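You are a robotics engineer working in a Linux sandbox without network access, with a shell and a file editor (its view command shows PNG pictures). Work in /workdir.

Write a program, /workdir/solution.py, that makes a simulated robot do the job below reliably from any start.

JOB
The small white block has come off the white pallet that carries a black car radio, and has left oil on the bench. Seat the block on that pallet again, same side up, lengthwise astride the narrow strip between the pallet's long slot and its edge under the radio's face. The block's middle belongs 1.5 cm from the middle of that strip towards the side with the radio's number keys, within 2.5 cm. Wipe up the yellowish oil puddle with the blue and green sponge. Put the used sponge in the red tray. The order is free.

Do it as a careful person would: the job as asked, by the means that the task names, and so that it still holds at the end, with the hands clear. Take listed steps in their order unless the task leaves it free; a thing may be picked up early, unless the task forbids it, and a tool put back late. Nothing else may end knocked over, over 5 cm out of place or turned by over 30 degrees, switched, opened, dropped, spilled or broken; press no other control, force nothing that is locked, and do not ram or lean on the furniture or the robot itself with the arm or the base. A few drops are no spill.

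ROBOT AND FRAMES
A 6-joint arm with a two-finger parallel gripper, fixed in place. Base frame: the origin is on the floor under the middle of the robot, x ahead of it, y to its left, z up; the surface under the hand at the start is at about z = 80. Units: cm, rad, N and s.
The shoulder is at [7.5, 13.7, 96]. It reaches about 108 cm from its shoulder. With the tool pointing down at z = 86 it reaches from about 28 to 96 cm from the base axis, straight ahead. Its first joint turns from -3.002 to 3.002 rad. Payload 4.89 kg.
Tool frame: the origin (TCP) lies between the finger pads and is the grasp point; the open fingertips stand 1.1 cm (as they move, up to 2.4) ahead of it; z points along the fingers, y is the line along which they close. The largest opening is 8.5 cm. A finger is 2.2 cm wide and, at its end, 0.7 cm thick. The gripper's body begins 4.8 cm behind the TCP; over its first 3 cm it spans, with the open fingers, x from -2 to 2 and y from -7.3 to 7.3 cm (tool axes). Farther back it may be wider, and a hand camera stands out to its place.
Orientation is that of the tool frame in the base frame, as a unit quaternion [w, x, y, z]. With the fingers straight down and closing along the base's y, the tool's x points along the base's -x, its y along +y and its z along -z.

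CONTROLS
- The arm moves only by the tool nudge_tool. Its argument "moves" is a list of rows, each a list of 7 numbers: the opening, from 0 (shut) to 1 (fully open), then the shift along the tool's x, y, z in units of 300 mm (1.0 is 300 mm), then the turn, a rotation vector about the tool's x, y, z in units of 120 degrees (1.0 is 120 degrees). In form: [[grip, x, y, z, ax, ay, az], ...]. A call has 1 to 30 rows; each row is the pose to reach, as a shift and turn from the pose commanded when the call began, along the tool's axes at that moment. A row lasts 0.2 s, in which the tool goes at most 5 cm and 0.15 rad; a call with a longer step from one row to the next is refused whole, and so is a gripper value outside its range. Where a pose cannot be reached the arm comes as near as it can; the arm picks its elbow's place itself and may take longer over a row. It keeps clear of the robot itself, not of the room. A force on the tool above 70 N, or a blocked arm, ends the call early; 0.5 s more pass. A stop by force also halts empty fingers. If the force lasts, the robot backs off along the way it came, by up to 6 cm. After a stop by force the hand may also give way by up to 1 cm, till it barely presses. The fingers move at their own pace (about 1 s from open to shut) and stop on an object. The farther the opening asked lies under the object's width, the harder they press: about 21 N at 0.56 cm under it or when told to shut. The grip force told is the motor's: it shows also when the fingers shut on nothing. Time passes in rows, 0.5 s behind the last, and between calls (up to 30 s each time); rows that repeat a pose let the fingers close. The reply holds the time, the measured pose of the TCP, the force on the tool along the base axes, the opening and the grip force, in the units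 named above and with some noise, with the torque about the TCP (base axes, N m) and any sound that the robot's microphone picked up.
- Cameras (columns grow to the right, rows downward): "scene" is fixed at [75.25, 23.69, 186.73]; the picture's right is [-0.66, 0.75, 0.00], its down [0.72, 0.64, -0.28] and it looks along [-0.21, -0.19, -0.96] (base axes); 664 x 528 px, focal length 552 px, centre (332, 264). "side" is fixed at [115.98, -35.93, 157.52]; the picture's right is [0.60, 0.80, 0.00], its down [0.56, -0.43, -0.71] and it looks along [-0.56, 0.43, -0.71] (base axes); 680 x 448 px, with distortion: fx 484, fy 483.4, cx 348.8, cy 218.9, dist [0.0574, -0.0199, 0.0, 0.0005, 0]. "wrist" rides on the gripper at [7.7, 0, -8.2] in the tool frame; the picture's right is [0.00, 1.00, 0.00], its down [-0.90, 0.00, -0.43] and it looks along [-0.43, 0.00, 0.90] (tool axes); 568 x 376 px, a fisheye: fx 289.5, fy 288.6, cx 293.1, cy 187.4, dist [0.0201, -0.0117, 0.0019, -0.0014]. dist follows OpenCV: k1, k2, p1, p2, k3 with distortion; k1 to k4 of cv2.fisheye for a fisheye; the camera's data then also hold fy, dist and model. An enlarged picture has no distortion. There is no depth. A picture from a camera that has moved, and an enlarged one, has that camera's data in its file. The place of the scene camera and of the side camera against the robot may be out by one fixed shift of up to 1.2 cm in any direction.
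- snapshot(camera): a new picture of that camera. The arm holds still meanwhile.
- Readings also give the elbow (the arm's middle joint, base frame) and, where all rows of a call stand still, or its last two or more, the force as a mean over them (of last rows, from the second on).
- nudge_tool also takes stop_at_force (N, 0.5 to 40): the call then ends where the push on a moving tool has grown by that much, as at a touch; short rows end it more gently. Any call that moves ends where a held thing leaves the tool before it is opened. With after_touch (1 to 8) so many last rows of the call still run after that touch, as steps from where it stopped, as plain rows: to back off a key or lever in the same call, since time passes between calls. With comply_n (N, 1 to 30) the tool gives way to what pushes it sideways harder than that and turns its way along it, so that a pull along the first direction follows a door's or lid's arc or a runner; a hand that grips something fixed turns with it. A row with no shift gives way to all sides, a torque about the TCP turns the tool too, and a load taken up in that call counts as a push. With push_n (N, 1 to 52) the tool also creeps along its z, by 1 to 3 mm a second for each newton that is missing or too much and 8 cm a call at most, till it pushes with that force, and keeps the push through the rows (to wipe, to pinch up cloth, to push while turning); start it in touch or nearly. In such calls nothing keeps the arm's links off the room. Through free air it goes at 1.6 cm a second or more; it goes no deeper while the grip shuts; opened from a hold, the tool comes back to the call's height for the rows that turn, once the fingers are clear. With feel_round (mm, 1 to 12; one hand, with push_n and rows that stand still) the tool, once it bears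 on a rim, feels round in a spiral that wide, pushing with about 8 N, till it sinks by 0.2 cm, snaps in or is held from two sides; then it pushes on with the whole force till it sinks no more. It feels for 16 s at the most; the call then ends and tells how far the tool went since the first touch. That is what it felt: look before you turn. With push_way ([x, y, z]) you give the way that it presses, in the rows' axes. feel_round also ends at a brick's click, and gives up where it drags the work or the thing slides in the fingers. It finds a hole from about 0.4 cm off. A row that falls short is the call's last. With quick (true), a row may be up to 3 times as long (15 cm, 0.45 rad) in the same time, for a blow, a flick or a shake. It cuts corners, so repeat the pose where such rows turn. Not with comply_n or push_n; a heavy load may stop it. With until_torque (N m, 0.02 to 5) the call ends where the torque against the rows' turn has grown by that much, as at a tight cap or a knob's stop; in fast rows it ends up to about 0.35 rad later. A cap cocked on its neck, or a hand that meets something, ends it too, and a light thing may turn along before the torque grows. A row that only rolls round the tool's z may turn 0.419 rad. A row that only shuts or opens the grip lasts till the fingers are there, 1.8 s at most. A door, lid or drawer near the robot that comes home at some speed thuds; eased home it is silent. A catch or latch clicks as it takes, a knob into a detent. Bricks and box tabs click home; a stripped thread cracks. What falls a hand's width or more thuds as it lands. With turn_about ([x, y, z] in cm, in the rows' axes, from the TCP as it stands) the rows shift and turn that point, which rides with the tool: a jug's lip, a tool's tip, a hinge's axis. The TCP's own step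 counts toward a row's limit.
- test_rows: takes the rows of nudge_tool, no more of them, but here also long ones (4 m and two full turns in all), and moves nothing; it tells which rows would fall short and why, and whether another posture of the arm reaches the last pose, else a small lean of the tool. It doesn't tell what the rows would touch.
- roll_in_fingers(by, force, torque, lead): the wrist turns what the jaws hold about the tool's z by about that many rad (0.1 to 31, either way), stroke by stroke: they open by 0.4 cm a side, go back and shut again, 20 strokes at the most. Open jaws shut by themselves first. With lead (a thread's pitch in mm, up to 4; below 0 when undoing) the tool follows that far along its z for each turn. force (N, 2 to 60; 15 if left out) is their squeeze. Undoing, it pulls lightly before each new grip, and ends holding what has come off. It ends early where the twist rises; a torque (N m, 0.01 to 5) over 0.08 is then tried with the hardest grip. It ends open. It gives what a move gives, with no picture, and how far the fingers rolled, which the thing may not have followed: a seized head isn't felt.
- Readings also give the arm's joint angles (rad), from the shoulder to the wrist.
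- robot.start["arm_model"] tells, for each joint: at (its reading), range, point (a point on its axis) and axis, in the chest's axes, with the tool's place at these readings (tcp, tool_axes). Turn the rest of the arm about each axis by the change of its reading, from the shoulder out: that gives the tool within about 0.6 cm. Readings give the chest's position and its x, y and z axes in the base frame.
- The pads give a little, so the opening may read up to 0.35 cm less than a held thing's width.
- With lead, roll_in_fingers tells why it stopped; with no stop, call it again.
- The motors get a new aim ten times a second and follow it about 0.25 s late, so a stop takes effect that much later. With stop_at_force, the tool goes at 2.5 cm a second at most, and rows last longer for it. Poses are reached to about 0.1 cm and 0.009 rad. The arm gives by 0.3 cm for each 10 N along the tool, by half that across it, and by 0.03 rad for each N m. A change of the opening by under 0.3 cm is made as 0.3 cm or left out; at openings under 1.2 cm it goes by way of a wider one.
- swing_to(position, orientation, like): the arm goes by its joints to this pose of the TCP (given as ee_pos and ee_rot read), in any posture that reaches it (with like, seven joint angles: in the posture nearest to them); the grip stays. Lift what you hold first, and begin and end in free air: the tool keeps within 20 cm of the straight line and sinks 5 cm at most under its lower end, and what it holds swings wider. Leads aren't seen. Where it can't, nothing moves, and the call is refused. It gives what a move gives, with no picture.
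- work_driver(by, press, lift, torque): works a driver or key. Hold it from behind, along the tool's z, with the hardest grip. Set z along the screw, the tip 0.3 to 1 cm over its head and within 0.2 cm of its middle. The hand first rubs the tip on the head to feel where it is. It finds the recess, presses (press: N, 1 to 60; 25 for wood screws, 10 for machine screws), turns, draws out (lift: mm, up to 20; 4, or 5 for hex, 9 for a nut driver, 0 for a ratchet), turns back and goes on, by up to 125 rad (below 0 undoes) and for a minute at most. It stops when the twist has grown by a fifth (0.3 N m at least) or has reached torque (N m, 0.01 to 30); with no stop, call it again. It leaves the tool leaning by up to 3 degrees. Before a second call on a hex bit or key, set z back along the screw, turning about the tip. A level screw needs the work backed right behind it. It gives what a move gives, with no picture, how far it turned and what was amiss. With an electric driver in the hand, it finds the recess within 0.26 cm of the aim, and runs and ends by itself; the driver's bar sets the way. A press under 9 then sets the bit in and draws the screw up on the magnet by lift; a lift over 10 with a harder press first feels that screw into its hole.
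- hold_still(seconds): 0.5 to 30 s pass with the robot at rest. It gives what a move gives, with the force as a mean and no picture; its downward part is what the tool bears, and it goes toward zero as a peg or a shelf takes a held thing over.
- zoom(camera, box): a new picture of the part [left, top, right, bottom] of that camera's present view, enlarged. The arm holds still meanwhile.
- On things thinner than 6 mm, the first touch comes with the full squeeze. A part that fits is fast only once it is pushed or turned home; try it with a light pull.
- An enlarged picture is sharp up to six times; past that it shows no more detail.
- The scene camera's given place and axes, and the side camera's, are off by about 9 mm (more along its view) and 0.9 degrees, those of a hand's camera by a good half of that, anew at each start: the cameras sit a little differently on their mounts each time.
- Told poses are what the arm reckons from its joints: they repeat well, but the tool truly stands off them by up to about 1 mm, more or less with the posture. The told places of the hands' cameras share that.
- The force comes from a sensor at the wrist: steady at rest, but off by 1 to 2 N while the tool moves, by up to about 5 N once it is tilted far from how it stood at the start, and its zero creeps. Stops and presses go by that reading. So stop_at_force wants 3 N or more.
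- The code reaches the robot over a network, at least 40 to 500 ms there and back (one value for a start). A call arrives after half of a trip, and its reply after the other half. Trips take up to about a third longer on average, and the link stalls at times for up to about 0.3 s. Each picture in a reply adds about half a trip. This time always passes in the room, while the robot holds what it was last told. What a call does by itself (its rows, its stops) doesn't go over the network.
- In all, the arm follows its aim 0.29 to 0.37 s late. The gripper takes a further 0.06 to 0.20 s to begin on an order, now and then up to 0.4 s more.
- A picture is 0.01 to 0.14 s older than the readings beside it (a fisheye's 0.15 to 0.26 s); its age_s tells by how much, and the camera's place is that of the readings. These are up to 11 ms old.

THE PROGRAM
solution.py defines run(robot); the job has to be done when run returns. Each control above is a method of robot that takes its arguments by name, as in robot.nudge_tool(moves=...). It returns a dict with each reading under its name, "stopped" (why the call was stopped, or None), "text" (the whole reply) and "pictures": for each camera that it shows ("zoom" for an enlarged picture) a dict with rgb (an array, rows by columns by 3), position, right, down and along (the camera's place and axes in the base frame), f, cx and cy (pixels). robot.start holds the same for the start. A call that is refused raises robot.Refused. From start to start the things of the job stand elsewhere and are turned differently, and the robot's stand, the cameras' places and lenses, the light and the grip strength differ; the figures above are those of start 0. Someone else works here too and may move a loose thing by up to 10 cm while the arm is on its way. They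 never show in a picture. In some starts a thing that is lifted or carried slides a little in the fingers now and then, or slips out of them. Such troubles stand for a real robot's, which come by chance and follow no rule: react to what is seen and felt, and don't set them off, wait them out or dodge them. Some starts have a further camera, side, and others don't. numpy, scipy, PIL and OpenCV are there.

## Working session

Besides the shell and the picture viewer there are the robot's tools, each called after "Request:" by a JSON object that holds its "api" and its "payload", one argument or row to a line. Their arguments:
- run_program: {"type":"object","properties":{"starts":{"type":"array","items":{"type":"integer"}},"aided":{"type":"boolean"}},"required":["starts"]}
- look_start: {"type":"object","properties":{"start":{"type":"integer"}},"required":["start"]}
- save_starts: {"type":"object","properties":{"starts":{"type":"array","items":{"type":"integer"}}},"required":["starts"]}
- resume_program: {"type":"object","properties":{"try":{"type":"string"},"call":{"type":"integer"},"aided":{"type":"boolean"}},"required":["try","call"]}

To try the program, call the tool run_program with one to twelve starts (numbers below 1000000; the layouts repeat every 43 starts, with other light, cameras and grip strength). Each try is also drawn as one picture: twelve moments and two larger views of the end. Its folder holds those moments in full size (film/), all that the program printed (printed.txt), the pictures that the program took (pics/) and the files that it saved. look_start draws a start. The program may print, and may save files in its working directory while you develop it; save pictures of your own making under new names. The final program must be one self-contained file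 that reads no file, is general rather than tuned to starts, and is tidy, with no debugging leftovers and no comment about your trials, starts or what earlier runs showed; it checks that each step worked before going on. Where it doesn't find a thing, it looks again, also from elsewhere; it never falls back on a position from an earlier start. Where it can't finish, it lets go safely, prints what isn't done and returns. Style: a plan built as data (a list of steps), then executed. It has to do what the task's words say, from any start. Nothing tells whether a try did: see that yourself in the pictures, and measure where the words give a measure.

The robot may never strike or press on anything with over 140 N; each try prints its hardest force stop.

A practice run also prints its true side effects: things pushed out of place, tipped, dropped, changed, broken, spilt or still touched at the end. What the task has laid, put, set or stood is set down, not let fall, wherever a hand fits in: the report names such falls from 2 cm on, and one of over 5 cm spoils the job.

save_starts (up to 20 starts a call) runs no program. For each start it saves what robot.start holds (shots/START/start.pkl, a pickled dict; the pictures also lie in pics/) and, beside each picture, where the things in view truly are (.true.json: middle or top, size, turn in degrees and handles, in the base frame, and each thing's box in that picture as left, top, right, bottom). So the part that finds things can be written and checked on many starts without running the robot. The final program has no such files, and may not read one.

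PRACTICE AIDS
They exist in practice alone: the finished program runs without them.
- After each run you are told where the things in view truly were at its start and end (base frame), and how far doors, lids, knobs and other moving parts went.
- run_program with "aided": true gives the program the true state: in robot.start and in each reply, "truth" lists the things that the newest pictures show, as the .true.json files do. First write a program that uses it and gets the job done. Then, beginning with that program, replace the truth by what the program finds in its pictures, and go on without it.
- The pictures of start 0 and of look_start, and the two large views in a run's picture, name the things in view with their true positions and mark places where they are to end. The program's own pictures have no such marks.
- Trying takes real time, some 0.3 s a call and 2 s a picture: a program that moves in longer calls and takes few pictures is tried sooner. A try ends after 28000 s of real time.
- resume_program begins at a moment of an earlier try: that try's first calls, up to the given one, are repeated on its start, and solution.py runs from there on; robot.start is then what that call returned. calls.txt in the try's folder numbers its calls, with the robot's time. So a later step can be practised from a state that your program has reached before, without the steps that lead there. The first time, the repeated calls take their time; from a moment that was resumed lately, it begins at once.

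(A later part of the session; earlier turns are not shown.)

View /workdir/tmp/oil.png

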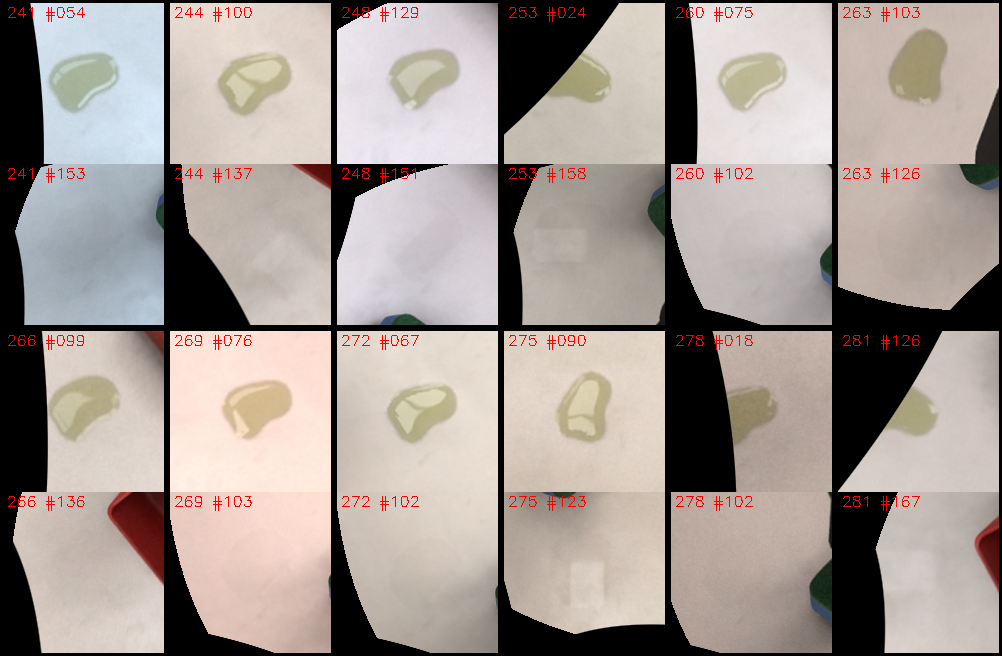

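View /workdir/runs/034_start244/film.png

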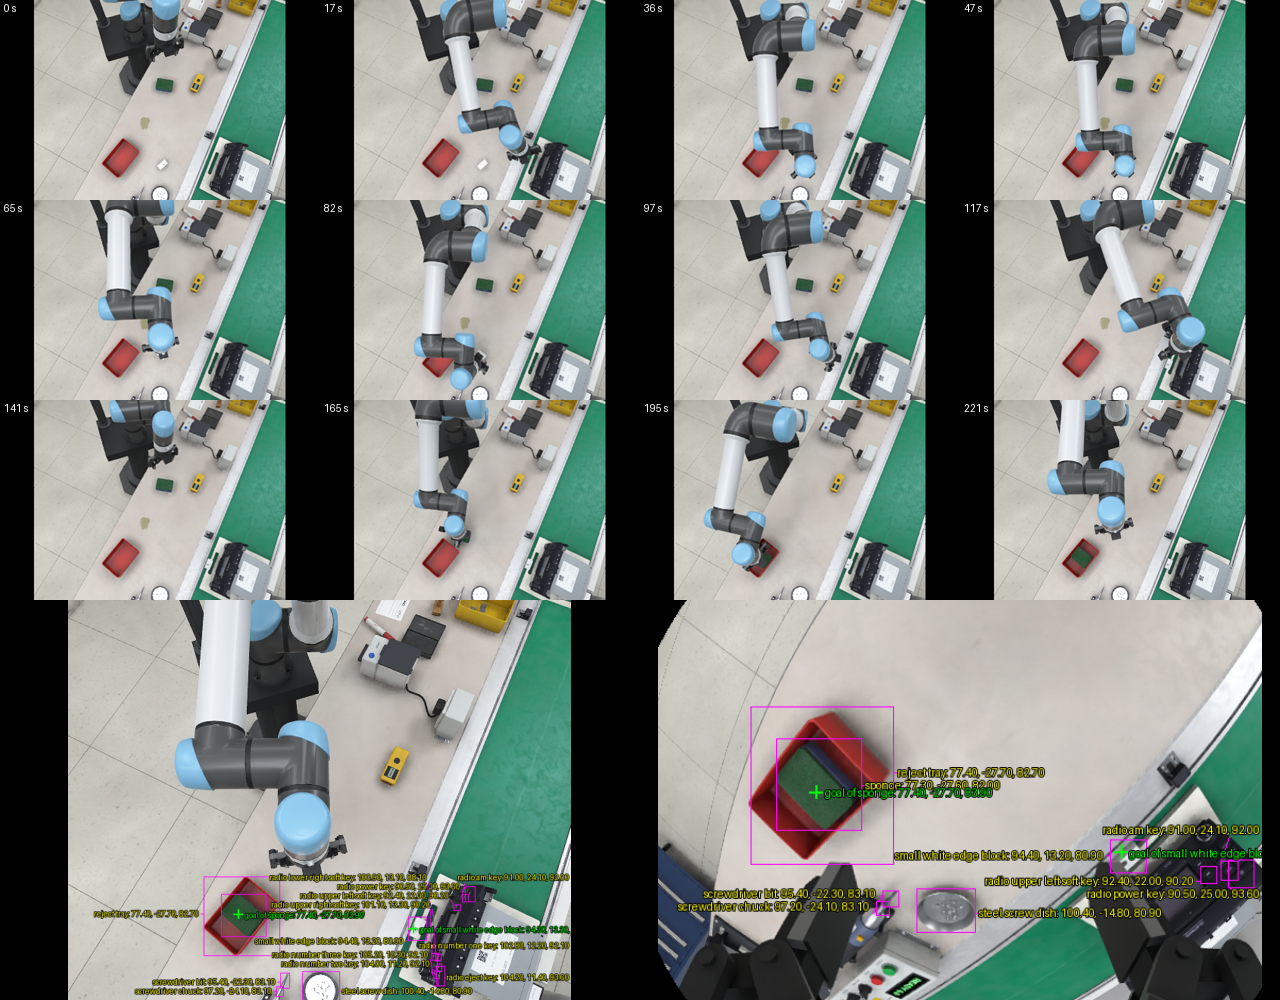

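Request:
{"api": "run_program", "payload": {
  "starts": [1001,1004,1007,1010,1013,1016,1019,1022,1025,1028,1031,1034]
}}

```text
start 1001: the program ran to its end; ended at 156 s after 106 calls; force stops 0; side effects: none; picture: runs/035_start1001/film.png
truly, at the start (base frame, cm): small white edge block middle [89.4, 3.0, 80.9], turned -33.0 degrees; pallet front edge top [94.3, 13.3, 80.0], turned -45.0 degrees; sponge middle [44.8, 1.8, 81.6]; reject tray middle [70.8, -28.0, 82.7], turned -103.0 degrees
truly, at the end (base frame, cm): small white edge block middle [94.4, 13.2, 80.9], turned -45.0 degrees; pallet front edge top [94.3, 13.3, 80.0], turned -45.0 degrees; sponge middle [70.9, -27.9, 82.0]; reject tray middle [70.8, -28.0, 82.7], turned -103.0 degrees; screwdriver bit middle [95.4, -22.3, 83.1], turned to -0.0 degrees (shut 0.0, open 360.0); screwdriver chuck middle [97.2, -24.1, 83.1], slid to -0.0 (shut 0.0, open 0.3); radio number one key middle [102.8, 12.2, 92.1], slid to -0.0 (shut 0.0, open 0.1); radio eject key middle [104.2, 11.4, 93.6], slid to -0.0 (shut 0.0, open 0.1); radio upper right soft key middle [101.1, 13.3, 90.2], slid to -0.0 (shut 0.0, open 0.1); steel screw dish middle [100.4, -14.8, 80.9], turned -45.0 degrees; radio number four key middle [102.7, 12.0, 90.8], slid to -0.0 (shut 0.0, open 0.1); radio number two key middle [104.0, 11.2, 92.1], slid to -0.0 (shut 0.0, open 0.1); radio upper left soft key middle [92.4, 22.0, 90.2], slid to -0.0 (shut 0.0, open 0.1); radio power key middle [90.5, 25.0, 93.6], slid to -0.0 (shut 0.0, open 0.1); radio am key middle [91.0, 24.1, 92.0], slid to -0.0 (shut 0.0, open 0.1); radio number five key middle [103.9, 11.1, 90.8], slid to -0.0 (shut 0.0, open 0.1)
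truly, parts that move: radio power key slides from 0 (shut) to 1 (open) mm: -0 at the start, -0 to -0 on the way, -0 at the end; radio am key slides from 0 (shut) to 1 (open) mm: -0 at the start, -0 to -0 on the way, -0 at the end; radio upper left soft key slides from 0 (shut) to 1 (open) mm: -0 at the start, -0 to -0 on the way, -0 at the end; radio fm key slides from 0 (shut) to 1 (open) mm: -0 at the start, -0 to -0 on the way, -0 at the end; radio disc key slides from 0 (shut) to 1 (open) mm: -0 at the start, -0 to -0 on the way, -0 at the end; radio number one key slides from 0 (shut) to 1 (open) mm: -0 at the start, -0 to -0 on the way, -0 at the end; radio eject key slides from 0 (shut) to 1 (open) mm: -0 at the start, -0 to -0 on the way, -0 at the end; radio upper right soft key slides from 0 (shut) to 1 (open) mm: -0 at the start, -0 to -0 on the way, -0 at the end
done: the pallet is found and measured
done: the block is seated on the pallet
done: the oil is wiped up
done: the sponge is laid in the red tray
done: the block is in its seat at the end
done: the hand is clear of the work

start 1004: the program ran to its end; ended at 189 s after 126 calls; force stops 0; side effects: none; picture: runs/035_start1004/film.png
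truly, at the start (base frame, cm): small white edge block middle [61.1, 56.4, 80.9], turned -156.0 degrees; pallet front edge top [57.3, 71.0, 80.0], turned 0.0 degrees; sponge middle [34.9, 40.0, 81.6]; reject tray middle [76.5, 28.6, 82.7], turned 14.0 degrees
truly, at the end (base frame, cm): small white edge block middle [57.4, 71.1, 80.9], turned -1.0 degrees; pallet front edge top [57.3, 71.0, 80.0], turned 0.0 degrees; sponge middle [76.4, 28.5, 82.0]; reject tray middle [76.5, 28.6, 82.7], turned 14.0 degrees; screwdriver bit middle [83.2, 46.7, 83.1], turned to -0.0 degrees (shut 0.0, open 360.0); screwdriver chuck middle [85.8, 46.7, 83.1], slid to -0.0 (shut 0.0, open 0.3); radio number one key middle [64.2, 76.3, 92.1], slid to -0.0 (shut 0.0, open 0.1); radio eject key middle [65.7, 76.7, 93.6], slid to -0.0 (shut 0.0, open 0.1); radio upper right soft key middle [62.2, 75.9, 90.2], slid to -0.0 (shut 0.0, open 0.1); steel screw dish middle [81.5, 55.5, 80.9], turned 0.0 degrees; radio number four key middle [64.2, 76.1, 90.8], slid to -0.0 (shut 0.0, open 0.1); radio number two key middle [65.7, 76.4, 92.1], slid to -0.0 (shut 0.0, open 0.1); radio upper left soft key middle [49.9, 75.9, 90.2], slid to -0.0 (shut 0.0, open 0.1); radio power key middle [46.4, 76.7, 93.6], slid to -0.0 (shut 0.0, open 0.1); radio am key middle [47.3, 76.3, 92.0], slid to -0.0 (shut 0.0, open 0.1); radio number five key middle [65.7, 76.3, 90.8], slid to -0.0 (shut 0.0, open 0.1)
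truly, parts that move: radio power key slides from 0 (shut) to 1 (open) mm: -0 at the start, -0 to -0 on the way, -0 at the end; radio am key slides from 0 (shut) to 1 (open) mm: -0 at the start, -0 to -0 on the way, -0 at the end; radio upper left soft key slides from 0 (shut) to 1 (open) mm: -0 at the start, -0 to -0 on the way, -0 at the end; radio fm key slides from 0 (shut) to 1 (open) mm: -0 at the start, -0 to -0 on the way, -0 at the end; radio disc key slides from 0 (shut) to 1 (open) mm: -0 at the start, -0 to -0 on the way, -0 at the end; radio number one key slides from 0 (shut) to 1 (open) mm: -0 at the start, -0 to -0 on the way, -0 at the end; radio eject key slides from 0 (shut) to 1 (open) mm: -0 at the start, -0 to -0 on the way, -0 at the end; radio upper right soft key slides from 0 (shut) to 1 (open) mm: -0 at the start, -0 to -0 on the way, -0 at the end
setback: the block is no longer where it was
done: the pallet is found and measured
done: the block is seated on the pallet
done: the oil is wiped up
done: the sponge is laid in the red tray
done: the block is in its seat at the end
done: the hand is clear of the work

start 1007: the program ran to its end; ended at 38 s after 26 calls; force stops 0; side effects: sponge was laid on the spill, not wiped over it; picture: runs/035_start1007/film.png
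truly, at the start (base frame, cm): small white edge block middle [83.6, -3.4, 80.9], turned -46.0 degrees; pallet front edge top [90.7, 16.8, 80.0], turned -45.0 degrees; sponge middle [41.4, 7.6, 81.6]; reject tray middle [76.4, -33.6, 82.7], turned -56.0 degrees
truly, at the end (base frame, cm): small white edge block middle [83.6, -3.4, 80.9], turned -46.0 degrees; pallet front edge top [90.7, 16.8, 80.0], turned -45.0 degrees; sponge middle [41.4, 7.6, 81.6]; reject tray middle [76.4, -33.6, 82.7], turned -56.0 degrees; radio upper left soft key middle [88.9, 25.5, 90.2], slid to -0.0 (shut 0.0, open 0.1); radio lower left soft key middle [88.7, 25.3, 88.1], slid to -0.0 (shut 0.0, open 0.1); radio am key middle [87.4, 27.6, 92.0], slid to -0.0 (shut 0.0, open 0.1); radio disc key middle [87.3, 27.4, 90.4], slid to -0.0 (shut 0.0, open 0.1); radio test key middle [87.1, 27.3, 88.8], slid to -0.0 (shut 0.0, open 0.1); radio power key middle [87.0, 28.5, 93.6], slid to -0.0 (shut 0.0, open 0.1); radio fm key middle [86.2, 29.1, 92.0], slid to -0.0 (shut 0.0, open 0.1); radio back key middle [90.8, 22.3, 84.4], slid to -0.0 (shut 0.0, open 0.1); radio aux key middle [86.0, 29.0, 90.4], slid to -0.0 (shut 0.0, open 0.1); radio mute key middle [85.9, 28.8, 88.8], slid to -0.0 (shut 0.0, open 0.1); radio seek key middle [92.6, 20.5, 84.4], slid to -0.0 (shut 0.0, open 0.1); radio volume knob middle [85.7, 27.4, 85.5], turned to 0.0 degrees (shut 0.0, open 270.0)
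truly, parts that move: radio power key slides from 0 (shut) to 1 (open) mm: -0 at the start, -0 to -0 on the way, -0 at the end; radio am key slides from 0 (shut) to 1 (open) mm: -0 at the start, -0 to -0 on the way, -0 at the end; radio upper left soft key slides from 0 (shut) to 1 (open) mm: -0 at the start, -0 to -0 on the way, -0 at the end; radio eject key slides from 0 (shut) to 1 (open) mm: -0 at the start, -0 to -0 on the way, -0 at the end; radio number one key slides from 0 (shut) to 1 (open) mm: -0 at the start, -0 to -0 on the way, -0 at the end; radio upper right soft key slides from 0 (shut) to 1 (open) mm: -0 at the start, -0 to -0 on the way, -0 at the end; radio fm key slides from 0 (shut) to 1 (open) mm: -0 at the start, -0 to -0 on the way, -0 at the end; radio disc key slides from 0 (shut) to 1 (open) mm: -0 at the start, -0 to -0 on the way, -0 at the end
setback: the pallet's slot could not be made out
setback: the pallet's slot could not be made out
setback: the pallet's slot could not be made out
NOT done: the pallet is found and measured
NOT done: the block is seated on the pallet
NOT done: the oil is wiped up
NOT done: the sponge is laid in the red tray
NOT done: the block is in its seat at the end
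NOT done: the hand is clear of the work

start 1010: the program ran to its end; ended at 5088 s after 3805 calls; force stops 1, the hardest at 70 N; side effects: none; picture: runs/035_start1010/film.png
truly, at the start (base frame, cm): small white edge block middle [81.9, -5.9, 80.9], turned 9.0 degrees; pallet front edge top [90.7, 16.8, 80.0], turned -45.0 degrees; sponge middle [60.4, 11.6, 81.6]; reject tray middle [68.2, -25.0, 82.7], turned -45.0 degrees; printer lid middle [17.7, 40.3, 88.2], turned to -0.0 degrees (shut 0.0, open 110.0); blue print button middle [14.4, 32.8, 87.7], slid to -0.0 (shut 0.0, open 0.2); label printer plug middle [37.0, 46.2, 86.2], turned -45.0 degrees; scan button middle [46.9, 28.8, 82.6], slid to -0.0 (shut 0.0, open 0.2); yellow code scanner middle [47.7, 27.9, 81.3], turned -45.0 degrees; label printer middle [15.3, 37.9, 83.9], turned -45.0 degrees; label printer cord middle [30.6, 44.2, 80.8]
truly, at the end (base frame, cm): small white edge block middle [81.9, -5.9, 80.9], turned 9.0 degrees; pallet front edge top [90.7, 16.8, 80.0], turned -45.0 degrees; sponge middle [68.0, -25.0, 82.0]; reject tray middle [68.2, -25.0, 82.7], turned -45.0 degrees; screwdriver bit middle [92.1, -18.7, 83.1], turned to -0.0 degrees (shut 0.0, open 360.0); screwdriver chuck middle [93.9, -20.5, 83.1], slid to -0.0 (shut 0.0, open 0.3); radio number one key middle [99.3, 15.7, 92.1], slid to -0.0 (shut 0.0, open 0.1); radio eject key middle [100.6, 14.9, 93.6], slid to -0.0 (shut 0.0, open 0.1); steel screw dish middle [96.9, -11.3, 80.9], turned -45.0 degrees; radio upper right soft key middle [97.6, 16.8, 90.2], slid to -0.0 (shut 0.0, open 0.1); radio number four key middle [99.2, 15.5, 90.8], slid to -0.0 (shut 0.0, open 0.1);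 radio number two key middle [100.5, 14.7, 92.1], slid to -0.0 (shut 0.0, open 0.1); radio upper left soft key middle [88.9, 25.5, 90.2], slid to -0.0 (shut 0.0, open 0.1); radio power key middle [87.0, 28.5, 93.6], slid to -0.0 (shut 0.0, open 0.1); radio am key middle [87.4, 27.6, 92.0], slid to -0.0 (shut 0.0, open 0.1); radio number five key middle [100.3, 14.6, 90.8], slid to -0.0 (shut 0.0, open 0.1)
truly, parts that move: printer lid turns from 0 (shut) to 110 (open) degrees: -0 at the start, -0 to -0 on the way, -0 at the end; blue print button slides from 0 (shut) to 2 (open) mm: -0 at the start, -0 to -0 on the way, -0 at the end; scan button slides from 0 (shut) to 2 (open) mm: -0 at the start, -0 to -0 on the way, -0 at the end; radio power key slides from 0 (shut) to 1 (open) mm: -0 at the start, -0 to -0 on the way, -0 at the end; radio am key slides from 0 (shut) to 1 (open) mm: -0 at the start, -0 to -0 on the way, -0 at the end; radio upper left soft key slides from 0 (shut) to 1 (open) mm: -0 at the start, -0 to -0 on the way, -0 at the end; radio fm key slides from 0 (shut) to 1 (open) mm: -0 at the start, -0 to -0 on the way, -0 at the end; radio disc key slides from 0 (shut) to 1 (open) mm: -0 at the start, -0 to -0 on the way, -0 at the end
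setback: the block was not found
setback: the block was not found
setback: the block was not found
setback: the block is no longer where it was
setback: stopped in row 10: the force on the tool passed its limit at 70 N (the readings are from after the stop); the commanded pose is now the measured one
setback: the block was not found
setback: the block is no longer where it was
setback: the block was not found
setback: the block was not found
setback: the block is no longer where it was
setback: the block was not found
setback: the block was not found
setback: the block was not found
setback: the block was not found
setback: the block was not found
setback: the block was not found
done: the pallet is found and measured
NOT done: the block is seated on the pallet
done: the oil is wiped up
done: the sponge is laid in the red tray
NOT done: the block is in its seat at the end
done: the hand is clear of the work

start 1013: the program ran to its end; ended at 176 s after 106 calls; force stops 0; side effects: none; picture: runs/035_start1013/film.png
truly, at the start (base frame, cm): small white edge block middle [84.0, -3.1, 80.9], turned -11.0 degrees; pallet front edge top [94.3, 13.3, 80.0], turned -45.0 degrees; sponge middle [66.1, 22.6, 81.7]; reject tray middle [74.9, -29.7, 82.7], turned 116.0 degrees; yellow code scanner middle [51.3, 24.4, 81.3], turned -45.0 degrees; scan button middle [50.4, 25.3, 82.6], slid to -0.0 (shut 0.0, open 0.2)
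truly, at the end (base frame, cm): small white edge block middle [94.6, 13.1, 80.9], turned -45.0 degrees; pallet front edge top [94.3, 13.3, 80.0], turned -45.0 degrees; sponge middle [75.1, -29.7, 82.0]; reject tray middle [74.9, -29.7, 82.7], turned 116.0 degrees; screwdriver bit middle [95.4, -22.3, 83.1], turned to -0.0 degrees (shut 0.0, open 360.0); screwdriver chuck middle [97.2, -24.1, 83.1], slid to -0.0 (shut 0.0, open 0.3); steel screw dish middle [100.4, -14.8, 80.9], turned -45.0 degrees; radio eject key middle [104.2, 11.4, 93.6], slid to -0.0 (shut 0.0, open 0.1); radio upper right soft key middle [101.1, 13.3, 90.2], slid to -0.0 (shut 0.0, open 0.1); radio upper left soft key middle [92.4, 22.0, 90.2], slid to -0.0 (shut 0.0, open 0.1); radio power key middle [90.5, 25.0, 93.6], slid to -0.0 (shut 0.0, open 0.1); radio am key middle [91.0, 24.1, 92.0], slid to -0.0 (shut 0.0, open 0.1); radio disc key middle [90.8, 23.9, 90.4], slid to -0.0 (shut 0.0, open 0.1); radio lower left soft key middle [92.2, 21.8, 88.1], slid to -0.0 (shut 0.0, open 0.1); radio fm key middle [89.7, 25.6, 92.0], slid to -0.0 (shut 0.0, open 0.1); radio test key middle [90.7, 23.8, 88.8], slid to -0.0 (shut 0.0, open 0.1)
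truly, parts that move: scan button slides from 0 (shut) to 2 (open) mm: -0 at the start, -0 to -0 on the way, -0 at the end; radio power key slides from 0 (shut) to 1 (open) mm: -0 at the start, -0 to -0 on the way, -0 at the end; radio am key slides from 0 (shut) to 1 (open) mm: -0 at the start, -0 to -0 on the way, -0 at the end; radio upper left soft key slides from 0 (shut) to 1 (open) mm: -0 at the start, -0 to -0 on the way, -0 at the end; radio eject key slides from 0 (shut) to 1 (open) mm: -0 at the start, -0 to -0 on the way, -0 at the end; radio upper right soft key slides from 0 (shut) to 1 (open) mm: -0 at the start, -0 to -0 on the way, -0 at the end; radio fm key slides from 0 (shut) to 1 (open) mm: -0 at the start, -0 to -0 on the way, -0 at the end; radio disc key slides from 0 (shut) to 1 (open) mm: -0 at the start, -0 to -0 on the way, -0 at the end
done: the pallet is found and measured
done: the block is seated on the pallet
done: the oil is wiped up
done: the sponge is laid in the red tray
done: the block is in its seat at the end
done: the hand is clear of the work

start 1016: the program ran to its end; ended at 176 s after 107 calls; force stops 0; side effects: none; picture: runs/035_start1016/film.png
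truly, at the start (base frame, cm): small white edge block middle [76.3, -0.4, 80.9], turned 27.0 degrees; pallet front edge top [90.7, 23.8, 80.0], turned -45.0 degrees; sponge middle [45.7, 1.1, 81.6]; reject tray middle [76.2, -22.8, 82.7], turned -98.0 degrees; scan button middle [46.9, 35.9, 82.6], slid to -0.0 (shut 0.0, open 0.2); yellow code scanner middle [47.7, 35.0, 81.3], turned -45.0 degrees; blue print button middle [14.4, 39.9, 87.7], slid to -0.0 (shut 0.0, open 0.2); label printer plug middle [37.0, 53.3, 86.2], turned -45.0 degrees
truly, at the end (base frame, cm): small white edge block middle [90.9, 23.8, 80.9], turned -45.0 degrees; pallet front edge top [90.7, 23.8, 80.0], turned -45.0 degrees; sponge middle [76.3, -22.6, 82.0]; reject tray middle [76.2, -22.8, 82.7], turned -98.0 degrees; screwdriver bit middle [91.9, -11.7, 83.1], turned to -0.0 degrees (shut 0.0, open 360.0); screwdriver chuck middle [93.7, -13.5, 83.1], slid to -0.0 (shut 0.0, open 0.3); radio number one key middle [99.3, 22.7, 92.1], slid to -0.0 (shut 0.0, open 0.1); radio eject key middle [100.6, 21.9, 93.6], slid to -0.0 (shut 0.0, open 0.1); radio upper right soft key middle [97.6, 23.9, 90.2], slid to -0.0 (shut 0.0, open 0.1); steel screw dish middle [96.9, -4.2, 80.9], turned -45.0 degrees; radio number four key middle [99.2, 22.6, 90.8], slid to -0.0 (shut 0.0, open 0.1); radio number two key middle [100.5, 21.8, 92.1], slid to -0.0 (shut 0.0, open 0.1); radio upper left soft key middle [88.9, 32.6, 90.2], slid to -0.0 (shut 0.0, open 0.1); radio power key middle [87.0, 35.6, 93.6], slid to -0.0 (shut 0.0, open 0.1); radio am key middle [87.4, 34.6, 92.0], slid to -0.0 (shut 0.0, open 0.1); radio number five key middle [100.3, 21.6, 90.8], slid to -0.0 (shut 0.0, open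 0.1)
truly, parts that move: scan button slides from 0 (shut) to 2 (open) mm: -0 at the start, -0 to -0 on the way, -0 at the end; blue print button slides from 0 (shut) to 2 (open) mm: -0 at the start, -0 to -0 on the way, -0 at the end; radio power key slides from 0 (shut) to 1 (open) mm: -0 at the start, -0 to -0 on the way, -0 at the end; radio am key slides from 0 (shut) to 1 (open) mm: -0 at the start, -0 to -0 on the way, -0 at the end; radio upper left soft key slides from 0 (shut) to 1 (open) mm: -0 at the start, -0 to -0 on the way, -0 at the end; radio fm key slides from 0 (shut) to 1 (open) mm: -0 at the start, -0 to -0 on the way, -0 at the end; radio disc key slides from 0 (shut) to 1 (open) mm: -0 at the start, -0 to -0 on the way, -0 at the end; radio number one key slides from 0 (shut) to 1 (open) mm: -0 at the start, -0 to -0 on the way, -0 at the end
done: the pallet is found and measured
done: the block is seated on the pallet
done: the oil is wiped up
done: the sponge is laid in the red tray
done: the block is in its seat at the end
done: the hand is clear of the work

start 1019: the program ran to its end; ended at 169 s after 109 calls; force stops 0; side effects: none; picture: runs/035_start1019/film.png
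truly, at the start (base frame, cm): small white edge block middle [69.7, -2.5, 80.9], turned 150.0 degrees; pallet front edge top [87.2, 20.3, 80.0], turned -45.0 degrees; sponge middle [72.4, 15.3, 81.6]; reject tray middle [68.3, -21.8, 82.7], turned 15.0 degrees; scan button middle [43.3, 32.3, 82.6], slid to -0.0 (shut 0.0, open 0.2); yellow code scanner middle [44.2, 31.5, 81.3], turned -45.0 degrees; radio power key middle [83.4, 32.0, 93.6], slid to -0.0 (shut 0.0, open 0.1); radio fm key middle [82.6, 32.6, 92.0], slid to -0.0 (shut 0.0, open 0.1); radio am key middle [83.9, 31.1, 92.0], slid to -0.0 (shut 0.0, open 0.1); radio aux key middle [82.5, 32.5, 90.4], slid to -0.0 (shut 0.0, open 0.1); radio disc key middle [83.7, 31.0, 90.4], slid to -0.0 (shut 0.0, open 0.1); radio mute key middle [82.3, 32.3, 88.8], slid to -0.0 (shut 0.0, open 0.1); radio upper left soft key middle [85.4, 29.0, 90.2], slid to -0.0 (shut 0.0, open 0.1); radio test key middle [83.6, 30.8, 88.8], slid to -0.0 (shut 0.0, open 0.1); radio lower left soft key middle [85.2, 28.8, 88.1], slid to -0.0 (shut 0.0, open 0.1); radio volume knob middle [82.1, 30.9, 85.5], turned to 0.0 degrees (shut 0.0, open 270.0)
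truly, at the end (base frame, cm): small white edge block middle [87.3, 20.3, 80.9], turned -45.0 degrees; pallet front edge top [87.2, 20.3, 80.0], turned -45.0 degrees; sponge middle [68.3, -21.7, 82.0]; reject tray middle [68.3, -21.8, 82.7], turned 15.0 degrees; screwdriver bit middle [88.3, -15.2, 83.1], turned to -0.0 degrees (shut 0.0, open 360.0); screwdriver chuck middle [90.1, -17.0, 83.1], slid to -0.0 (shut 0.0, open 0.3); radio number one key middle [95.8, 19.2, 92.1], slid to -0.0 (shut 0.0, open 0.1); radio eject key middle [97.1, 18.4, 93.6], slid to -0.0 (shut 0.0, open 0.1); pan head screw middle [93.5, -6.5, 80.7], turned -23.0 degrees; radio upper right soft key middle [94.1, 20.3, 90.2], slid to -0.0 (shut 0.0, open 0.1); steel screw dish middle [93.3, -7.8, 80.9], turned -45.0 degrees; radio number four key middle [95.6, 19.1, 90.8], slid to -0.0 (shut 0.0, open 0.1); radio number two key middle [96.9, 18.2, 92.1], slid to -0.0 (shut 0.0, open 0.1); radio upper left soft key middle [85.4, 29.0, 90.2], slid to -0.0 (shut 0.0, open 0.1); radio power key middle [83.4, 32.0, 93.6], slid to -0.0 (shut 0.0, open 0.1); radio am key middle [83.9, 31.1, 92.0], slid to -0.0 (shut 0.0, open 0.1)
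truly, parts that move: scan button slides from 0 (shut) to 2 (open) mm: -0 at the start, -0 to -0 on the way, -0 at the end; radio power key slides from 0 (shut) to 1 (open) mm: -0 at the start, -0 to -0 on the way, -0 at the end; radio fm key slides from 0 (shut) to 1 (open) mm: -0 at the start, -0 to -0 on the way, -0 at the end; radio am key slides from 0 (shut) to 1 (open) mm: -0 at the start, -0 to -0 on the way, -0 at the end; radio aux key slides from 0 (shut) to 1 (open) mm: -0 at the start, -0 to -0 on the way, -0 at the end; radio disc key slides from 0 (shut) to 1 (open) mm: -0 at the start, -0 to -0 on the way, -0 at the end; radio mute key slides from 0 (shut) to 1 (open) mm: -0 at the start, -0 to -0 on the way, -0 at the end; radio upper left soft key slides from 0 (shut) to 1 (open) mm: -0 at the start, -0 to -0 on the way, -0 at the end
done: the pallet is found and measured
done: the block is seated on the pallet
done: the oil is wiped up
done: the sponge is laid in the red tray
done: the block is in its seat at the end
done: the hand is clear of the work

start 1022: the program ran to its end; ended at 204 s after 133 calls; force stops 0; side effects: none; picture: runs/035_start1022/film.png
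truly, at the start (base frame, cm): small white edge block middle [82.7, -2.8, 80.9], turned -55.0 degrees; pallet front edge top [94.3, 20.3, 80.0], turned -45.0 degrees; sponge middle [60.1, 13.2, 81.6]; reject tray middle [76.9, -13.9, 82.7], turned 137.0 degrees; label printer plug middle [40.5, 49.7, 86.2], turned -45.0 degrees; scan button middle [50.4, 32.3, 82.6], slid to -0.0 (shut 0.0, open 0.2); printer lid middle [21.2, 43.8, 88.2], turned to -0.0 degrees (shut 0.0, open 110.0); yellow code scanner middle [51.3, 31.5, 81.3], turned -45.0 degrees; blue print button middle [18.0, 36.3, 87.7], slid to -0.0 (shut 0.0, open 0.2); label printer cord middle [34.1, 47.7, 80.8]; label printer middle [18.8, 41.4, 83.9], turned -45.0 degrees
truly, at the end (base frame, cm): small white edge block middle [94.4, 20.3, 80.9], turned -45.0 degrees; pallet front edge top [94.3, 20.3, 80.0], turned -45.0 degrees; sponge middle [72.2, -11.2, 82.0]; reject tray middle [72.2, -11.3, 82.7], turned 139.0 degrees; screwdriver bit middle [95.4, -15.2, 83.1], turned to -0.0 degrees (shut 0.0, open 360.0); screwdriver chuck middle [97.2, -17.0, 83.1], slid to -0.0 (shut 0.0, open 0.3); radio number one key middle [102.8, 19.2, 92.1], slid to -0.0 (shut 0.0, open 0.1); radio eject key middle [104.2, 18.4, 93.6], slid to -0.0 (shut 0.0, open 0.1); radio upper right soft key middle [101.1, 20.3, 90.2], slid to -0.0 (shut 0.0, open 0.1); steel screw dish middle [100.4, -7.8, 80.9], turned -45.0 degrees; radio number two key middle [104.0, 18.2, 92.1], slid to -0.0 (shut 0.0, open 0.1); radio upper left soft key middle [92.4, 29.0, 90.2], slid to -0.0 (shut 0.0, open 0.1); radio power key middle [90.5, 32.0, 93.6], slid to -0.0 (shut 0.0, open 0.1); radio am key middle [91.0, 31.1, 92.0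], slid to -0.0 (shut 0.0, open 0.1); radio number five key middle [103.9, 18.1, 90.8], slid to -0.0 (shut 0.0, open 0.1); radio number three key middle [105.2, 17.3, 92.1], slid to -0.0 (shut 0.0, open 0.1)
truly, parts that move: scan button slides from 0 (shut) to 2 (open) mm: -0 at the start, -0 to -0 on the way, -0 at the end; printer lid turns from 0 (shut) to 110 (open) degrees: -0 at the start, -0 to -0 on the way, -0 at the end; blue print button slides from 0 (shut) to 2 (open) mm: -0 at the start, -0 to -0 on the way, -0 at the end; radio power key slides from 0 (shut) to 1 (open) mm: -0 at the start, -0 to -0 on the way, -0 at the end; radio am key slides from 0 (shut) to 1 (open) mm: -0 at the start, -0 to -0 on the way, -0 at the end; radio upper left soft key slides from 0 (shut) to 1 (open) mm: -0 at the start, -0 to -0 on the way, -0 at the end; radio fm key slides from 0 (shut) to 1 (open) mm: -0 at the start, -0 to -0 on the way, -0 at the end; radio disc key slides from 0 (shut) to 1 (open) mm: -0 at the start, -0 to -0 on the way, -0 at the end
done: the pallet is found and measured
done: the block is seated on the pallet
done: the oil is wiped up
done: the sponge is laid in the red tray
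done: the block is in its seat at the end
done: the hand is clear of the work

start 1025: the program ran to its end; ended at 197 s after 109 calls; force stops 0; side effects: none; picture: runs/035_start1025/film.png
truly, at the start (base frame, cm): small white edge block middle [74.2, -11.1, 80.9], turned 137.0 degrees; pallet front edge top [90.7, 16.8, 80.0], turned -45.0 degrees; sponge middle [48.4, 11.0, 81.6]; reject tray middle [85.1, -37.7, 82.7], turned 104.0 degrees; scan button middle [46.9, 28.8, 82.6], slid to -0.0 (shut 0.0, open 0.2); yellow code scanner middle [47.7, 27.9, 81.3], turned -45.0 degrees; radio power key middle [87.0, 28.5, 93.6], slid to -0.0 (shut 0.0, open 0.1); radio fm key middle [86.2, 29.1, 92.0], slid to -0.0 (shut 0.0, open 0.1); radio am key middle [87.4, 27.6, 92.0], slid to -0.0 (shut 0.0, open 0.1); radio aux key middle [86.0, 29.0, 90.4], slid to -0.0 (shut 0.0, open 0.1); radio disc key middle [87.3, 27.5, 90.4], slid to -0.0 (shut 0.0, open 0.1); radio mute key middle [85.8, 28.8, 88.8], slid to -0.0 (shut 0.0, open 0.1); radio upper left soft key middle [88.9, 25.5, 90.2], slid to -0.0 (shut 0.0, open 0.1); radio test key middle [87.1, 27.3, 88.8], slid to -0.0 (shut 0.0, open 0.1)
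truly, at the end (base frame, cm): small white edge block middle [91.0, 16.6, 80.9], turned -45.0 degrees; pallet front edge top [90.7, 16.8, 80.0], turned -45.0 degrees; sponge middle [85.2, -37.8, 82.0]; reject tray middle [85.1, -37.7, 82.7], turned 104.0 degrees; screwdriver bit middle [91.9, -18.7, 83.1], turned to -0.0 degrees (shut 0.0, open 360.0); screwdriver chuck middle [93.7, -20.5, 83.1], slid to -0.0 (shut 0.0, open 0.3); steel screw dish middle [96.9, -11.3, 80.9], turned -45.0 degrees; radio number one key middle [99.3, 15.7, 92.1], slid to -0.0 (shut 0.0, open 0.1); radio eject key middle [100.6, 14.9, 93.6], slid to -0.0 (shut 0.0, open 0.1); radio upper right soft key middle [97.6, 16.8, 90.2], slid to -0.0 (shut 0.0, open 0.1); radio number four key middle [99.2, 15.6, 90.8], slid to -0.0 (shut 0.0, open 0.1); radio number two key middle [100.5, 14.7, 92.1], slid to -0.0 (shut 0.0, open 0.1); radio upper left soft key middle [88.9, 25.5, 90.2], slid to -0.0 (shut 0.0, open 0.1); radio number five key middle [100.3, 14.6, 90.8], slid to -0.0 (shut 0.0, open 0.1); radio number three key middle [101.6, 13.8, 92.1], slid to -0.0 (shut 0.0, open 0.1); radio power key middle [87.0, 28.5, 93.6], slid to -0.0 (shut 0.0, open 0.1)
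truly, parts that move: scan button slides from 0 (shut) to 2 (open) mm: -0 at the start, -0 to -0 on the way, -0 at the end; radio power key slides from 0 (shut) to 1 (open) mm: -0 at the start, -0 to -0 on the way, -0 at the end; radio fm key slides from 0 (shut) to 1 (open) mm: -0 at the start, -0 to -0 on the way, -0 at the end; radio am key slides from 0 (shut) to 1 (open) mm: -0 at the start, -0 to -0 on the way, -0 at the end; radio aux key slides from 0 (shut) to 1 (open) mm: -0 at the start, -0 to -0 on the way, -0 at the end; radio disc key slides from 0 (shut) to 1 (open) mm: -0 at the start, -0 to -0 on the way, -0 at the end; radio mute key slides from 0 (shut) to 1 (open) mm: -0 at the start, -0 to -0 on the way, -0 at the end; radio upper left soft key slides from 0 (shut) to 1 (open) mm: -0 at the start, -0 to -0 on the way, -0 at the end
done: the pallet is found and measured
done: the block is seated on the pallet
done: the oil is wiped up
done: the sponge is laid in the red tray
done: the block is in its seat at the end
done: the hand is clear of the work

start 1028: the program ran to its end; ended at 335 s after 234 calls; force stops 0; side effects: none; picture: runs/035_start1028/film.png
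truly, at the start (base frame, cm): small white edge block middle [86.5, 1.8, 80.9], turned -168.0 degrees; pallet front edge top [97.8, 16.8, 80.0], turned -45.0 degrees; sponge middle [69.1, 7.7, 81.6]; reject tray middle [80.0, -29.6, 82.7], turned -92.0 degrees; scan button middle [54.0, 28.8, 82.6], slid to -0.0 (shut 0.0, open 0.2); yellow code scanner middle [54.8, 27.9, 81.3], turned -45.0 degrees
truly, at the end (base frame, cm): small white edge block middle [98.1, 16.7, 80.9], turned -45.0 degrees; pallet front edge top [97.8, 16.8, 80.0], turned -45.0 degrees; sponge middle [80.3, -29.9, 82.0]; reject tray middle [80.0, -29.6, 82.7], turned -92.0 degrees; screwdriver bit middle [99.0, -18.8, 83.1], turned to -0.0 degrees (shut 0.0, open 360.0); screwdriver chuck middle [100.8, -20.6, 83.1], slid to -0.0 (shut 0.0, open 0.3); radio number one key middle [106.4, 15.7, 92.1], slid to -0.0 (shut 0.0, open 0.1); radio eject key middle [107.7, 14.9, 93.6], slid to -0.0 (shut 0.0, open 0.1); steel screw dish middle [103.9, -11.3, 80.9], turned -45.0 degrees; radio upper right soft key middle [104.7, 16.8, 90.2], slid to -0.0 (shut 0.0, open 0.1); radio number four key middle [106.3, 15.5, 90.8], slid to -0.0 (shut 0.0, open 0.1); radio number two key middle [107.5, 14.7, 92.1], slid to -0.0 (shut 0.0, open 0.1); radio upper left soft key middle [96.0, 25.5, 90.2], slid to -0.0 (shut 0.0, open 0.1); radio power key middle [94.0, 28.5, 93.6], slid to -0.0 (shut 0.0, open 0.1); radio am key middle [94.5, 27.6, 92.0], slid to -0.0 (shut 0.0, open 0.1); radio number five key middle [107.4, 14.6, 90.8], slid to -0.0 (shut 0.0, open 0.1)
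truly, parts that move: scan button slides from 0 (shut) to 2 (open) mm: -0 at the start, -0 to -0 on the way, -0 at the end; radio power key slides from 0 (shut) to 1 (open) mm: -0 at the start, -0 to -0 on the way, -0 at the end; radio am key slides from 0 (shut) to 1 (open) mm: -0 at the start, -0 to -0 on the way, -0 at the end; radio fm key slides from 0 (shut) to 1 (open) mm: -0 at the start, -0 to -0 on the way, -0 at the end; radio upper left soft key slides from 0 (shut) to 1 (open) mm: -0 at the start, -0 to -0 on the way, -0 at the end; radio disc key slides from 0 (shut) to 1 (open) mm: -0 at the start, -0 to -0 on the way, -0 at the end; radio aux key slides from 0 (shut) to 1 (open) mm: -0 at the start, -0 to -0 on the way, -0 at the end; radio test key slides from 0 (shut) to 1 (open) mm: -0 at the start, -0 to -0 on the way, -0 at the end
setback: the block is no longer where it was
setback: the block has slid too far in the fingers
setback: the thing slipped out of the fingers
done: the pallet is found and measured
done: the block is seated on the pallet
done: the oil is wiped up
done: the sponge is laid in the red tray
done: the block is in its seat at the end
done: the hand is clear of the work

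start 1031: the program ran to its end; ended at 209 s after 109 calls; force stops 0; side effects: none; picture: runs/035_start1031/film.png
truly, at the start (base frame, cm): small white edge block middle [75.9, -1.2, 80.9], turned 14.0 degrees; pallet front edge top [94.3, 20.3, 80.0], turned -45.0 degrees; sponge middle [61.4, 35.3, 81.6]; reject tray middle [82.2, -24.8, 82.7], turned 61.0 degrees
truly, at the end (base frame, cm): small white edge block middle [94.4, 20.3, 80.9], turned -45.0 degrees; pallet front edge top [94.3, 20.3, 80.0], turned -45.0 degrees; sponge middle [82.0, -24.8, 82.0]; reject tray middle [82.2, -24.8, 82.7], turned 62.0 degrees; screwdriver bit middle [95.4, -15.2, 83.1], turned to -0.0 degrees (shut 0.0, open 360.0); screwdriver chuck middle [97.2, -17.0, 83.1], slid to -0.0 (shut 0.0, open 0.3); radio eject key middle [104.2, 18.4, 93.6], slid to -0.0 (shut 0.0, open 0.1); steel screw dish middle [100.4, -7.8, 80.9], turned -45.0 degrees; radio upper right soft key middle [101.1, 20.3, 90.2], slid to -0.0 (shut 0.0, open 0.1); radio upper left soft key middle [92.4, 29.0, 90.2], slid to -0.0 (shut 0.0, open 0.1); radio power key middle [90.5, 32.0, 93.6], slid to -0.0 (shut 0.0, open 0.1); radio am key middle [91.0, 31.1, 92.0], slid to -0.0 (shut 0.0, open 0.1); radio number three key middle [105.2, 17.3, 92.1], slid to -0.0 (shut 0.0, open 0.1); radio lower right soft key middle [100.9, 20.1, 88.1], slid to -0.0 (shut 0.0, open 0.1); radio number six key middle [105.0, 17.2, 90.7], slid to -0.0 (shut 0.0, open 0.1); radio disc key middle [90.8, 31.0, 90.4], slid to -0.0 (shut 0.0, open 0.1)
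truly, parts that move: radio power key slides from 0 (shut) to 1 (open) mm: -0 at the start, -0 to -0 on the way, -0 at the end; radio am key slides from 0 (shut) to 1 (open) mm: -0 at the start, -0 to -0 on the way, -0 at the end; radio fm key slides from 0 (shut) to 1 (open) mm: -0 at the start, -0 to -0 on the way, -0 at the end; radio upper left soft key slides from 0 (shut) to 1 (open) mm: -0 at the start, -0 to -0 on the way, -0 at the end; radio disc key slides from 0 (shut) to 1 (open) mm: -0 at the start, -0 to -0 on the way, -0 at the end; radio aux key slides from 0 (shut) to 1 (open) mm: -0 at the start, -0 to -0 on the way, -0 at the end; radio test key slides from 0 (shut) to 1 (open) mm: -0 at the start, -0 to -0 on the way, -0 at the end; radio lower left soft key slides from 0 (shut) to 1 (open) mm: -0 at the start, -0 to -0 on the way, -0 at the end
done: the pallet is found and measured
done: the block is seated on the pallet
done: the oil is wiped up
done: the sponge is laid in the red tray
done: the block is in its seat at the end
done: the hand is clear of the work

start 1034: the program ran to its end; ended at 250 s after 134 calls; force stops 0; side effects: none; picture: runs/035_start1034/film.png
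truly, at the start (base frame, cm): small white edge block middle [87.2, -1.6, 80.9], turned 41.0 degrees; pallet front edge top [90.7, 16.8, 80.0], turned -45.0 degrees; sponge middle [71.5, 8.9, 81.6]; reject tray middle [75.1, -20.6, 82.7], turned -23.0 degrees; scan button middle [46.9, 28.8, 82.6], slid to -0.0 (shut 0.0, open 0.2); yellow code scanner middle [47.7, 27.9, 81.3], turned -45.0 degrees; radio power key middle [87.0, 28.5, 93.6], slid to -0.0 (shut 0.0, open 0.1); radio am key middle [87.4, 27.6, 92.0], slid to -0.0 (shut 0.0, open 0.1); radio fm key middle [86.2, 29.1, 92.0], slid to -0.0 (shut 0.0, open 0.1); radio disc key middle [87.3, 27.5, 90.4], slid to -0.0 (shut 0.0, open 0.1); radio aux key middle [86.0, 29.0, 90.4], slid to -0.0 (shut 0.0, open 0.1); radio upper left soft key middle [88.9, 25.5, 90.2], slid to -0.0 (shut 0.0, open 0.1)
truly, at the end (base frame, cm): small white edge block middle [90.9, 16.8, 80.9], turned -46.0 degrees; pallet front edge top [90.7, 16.8, 80.0], turned -45.0 degrees; sponge middle [75.1, -20.5, 82.0]; reject tray middle [75.1, -20.6, 82.7], turned -23.0 degrees; screwdriver bit middle [91.9, -18.7, 83.1], turned to -0.0 degrees (shut 0.0, open 360.0); screwdriver chuck middle [93.7, -20.5, 83.1], slid to -0.0 (shut 0.0, open 0.3); radio number one key middle [99.3, 15.7, 92.1], slid to -0.0 (shut 0.0, open 0.1); radio eject key middle [100.6, 14.9, 93.6], slid to -0.0 (shut 0.0, open 0.1); steel screw dish middle [96.9, -11.3, 80.9], turned -45.0 degrees; radio upper right soft key middle [97.6, 16.8, 90.2], slid to -0.0 (shut 0.0, open 0.1); radio number four key middle [99.2, 15.6, 90.8], slid to -0.0 (shut 0.0, open 0.1); radio number two key middle [100.5, 14.7, 92.1], slid to -0.0 (shut 0.0, open 0.1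); radio upper left soft key middle [88.9, 25.5, 90.2], slid to -0.0 (shut 0.0, open 0.1); radio power key middle [87.0, 28.5, 93.6], slid to -0.0 (shut 0.0, open 0.1); radio am key middle [87.4, 27.6, 92.0], slid to -0.0 (shut 0.0, open 0.1); radio number five key middle [100.3, 14.6, 90.8], slid to -0.0 (shut 0.0, open 0.1)
truly, parts that move: scan button slides from 0 (shut) to 2 (open) mm: -0 at the start, -0 to -0 on the way, -0 at the end; radio power key slides from 0 (shut) to 1 (open) mm: -0 at the start, -0 to -0 on the way, -0 at the end; radio am key slides from 0 (shut) to 1 (open) mm: -0 at the start, -0 to -0 on the way, -0 at the end; radio fm key slides from 0 (shut) to 1 (open) mm: -0 at the start, -0 to -0 on the way, -0 at the end; radio disc key slides from 0 (shut) to 1 (open) mm: -0 at the start, -0 to -0 on the way, -0 at the end; radio aux key slides from 0 (shut) to 1 (open) mm: -0 at the start, -0 to -0 on the way, -0 at the end; radio upper left soft key slides from 0 (shut) to 1 (open) mm: -0 at the start, -0 to -0 on the way, -0 at the end; radio number one key slides from 0 (shut) to 1 (open) mm: -0 at the start, -0 to -0 on the way, -0 at the end
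done: the pallet is found and measured
done: the block is seated on the pallet
done: the oil is wiped up
done: the sponge is laid in the red tray
done: the block is in its seat at the end
done: the hand is clear of the work
```

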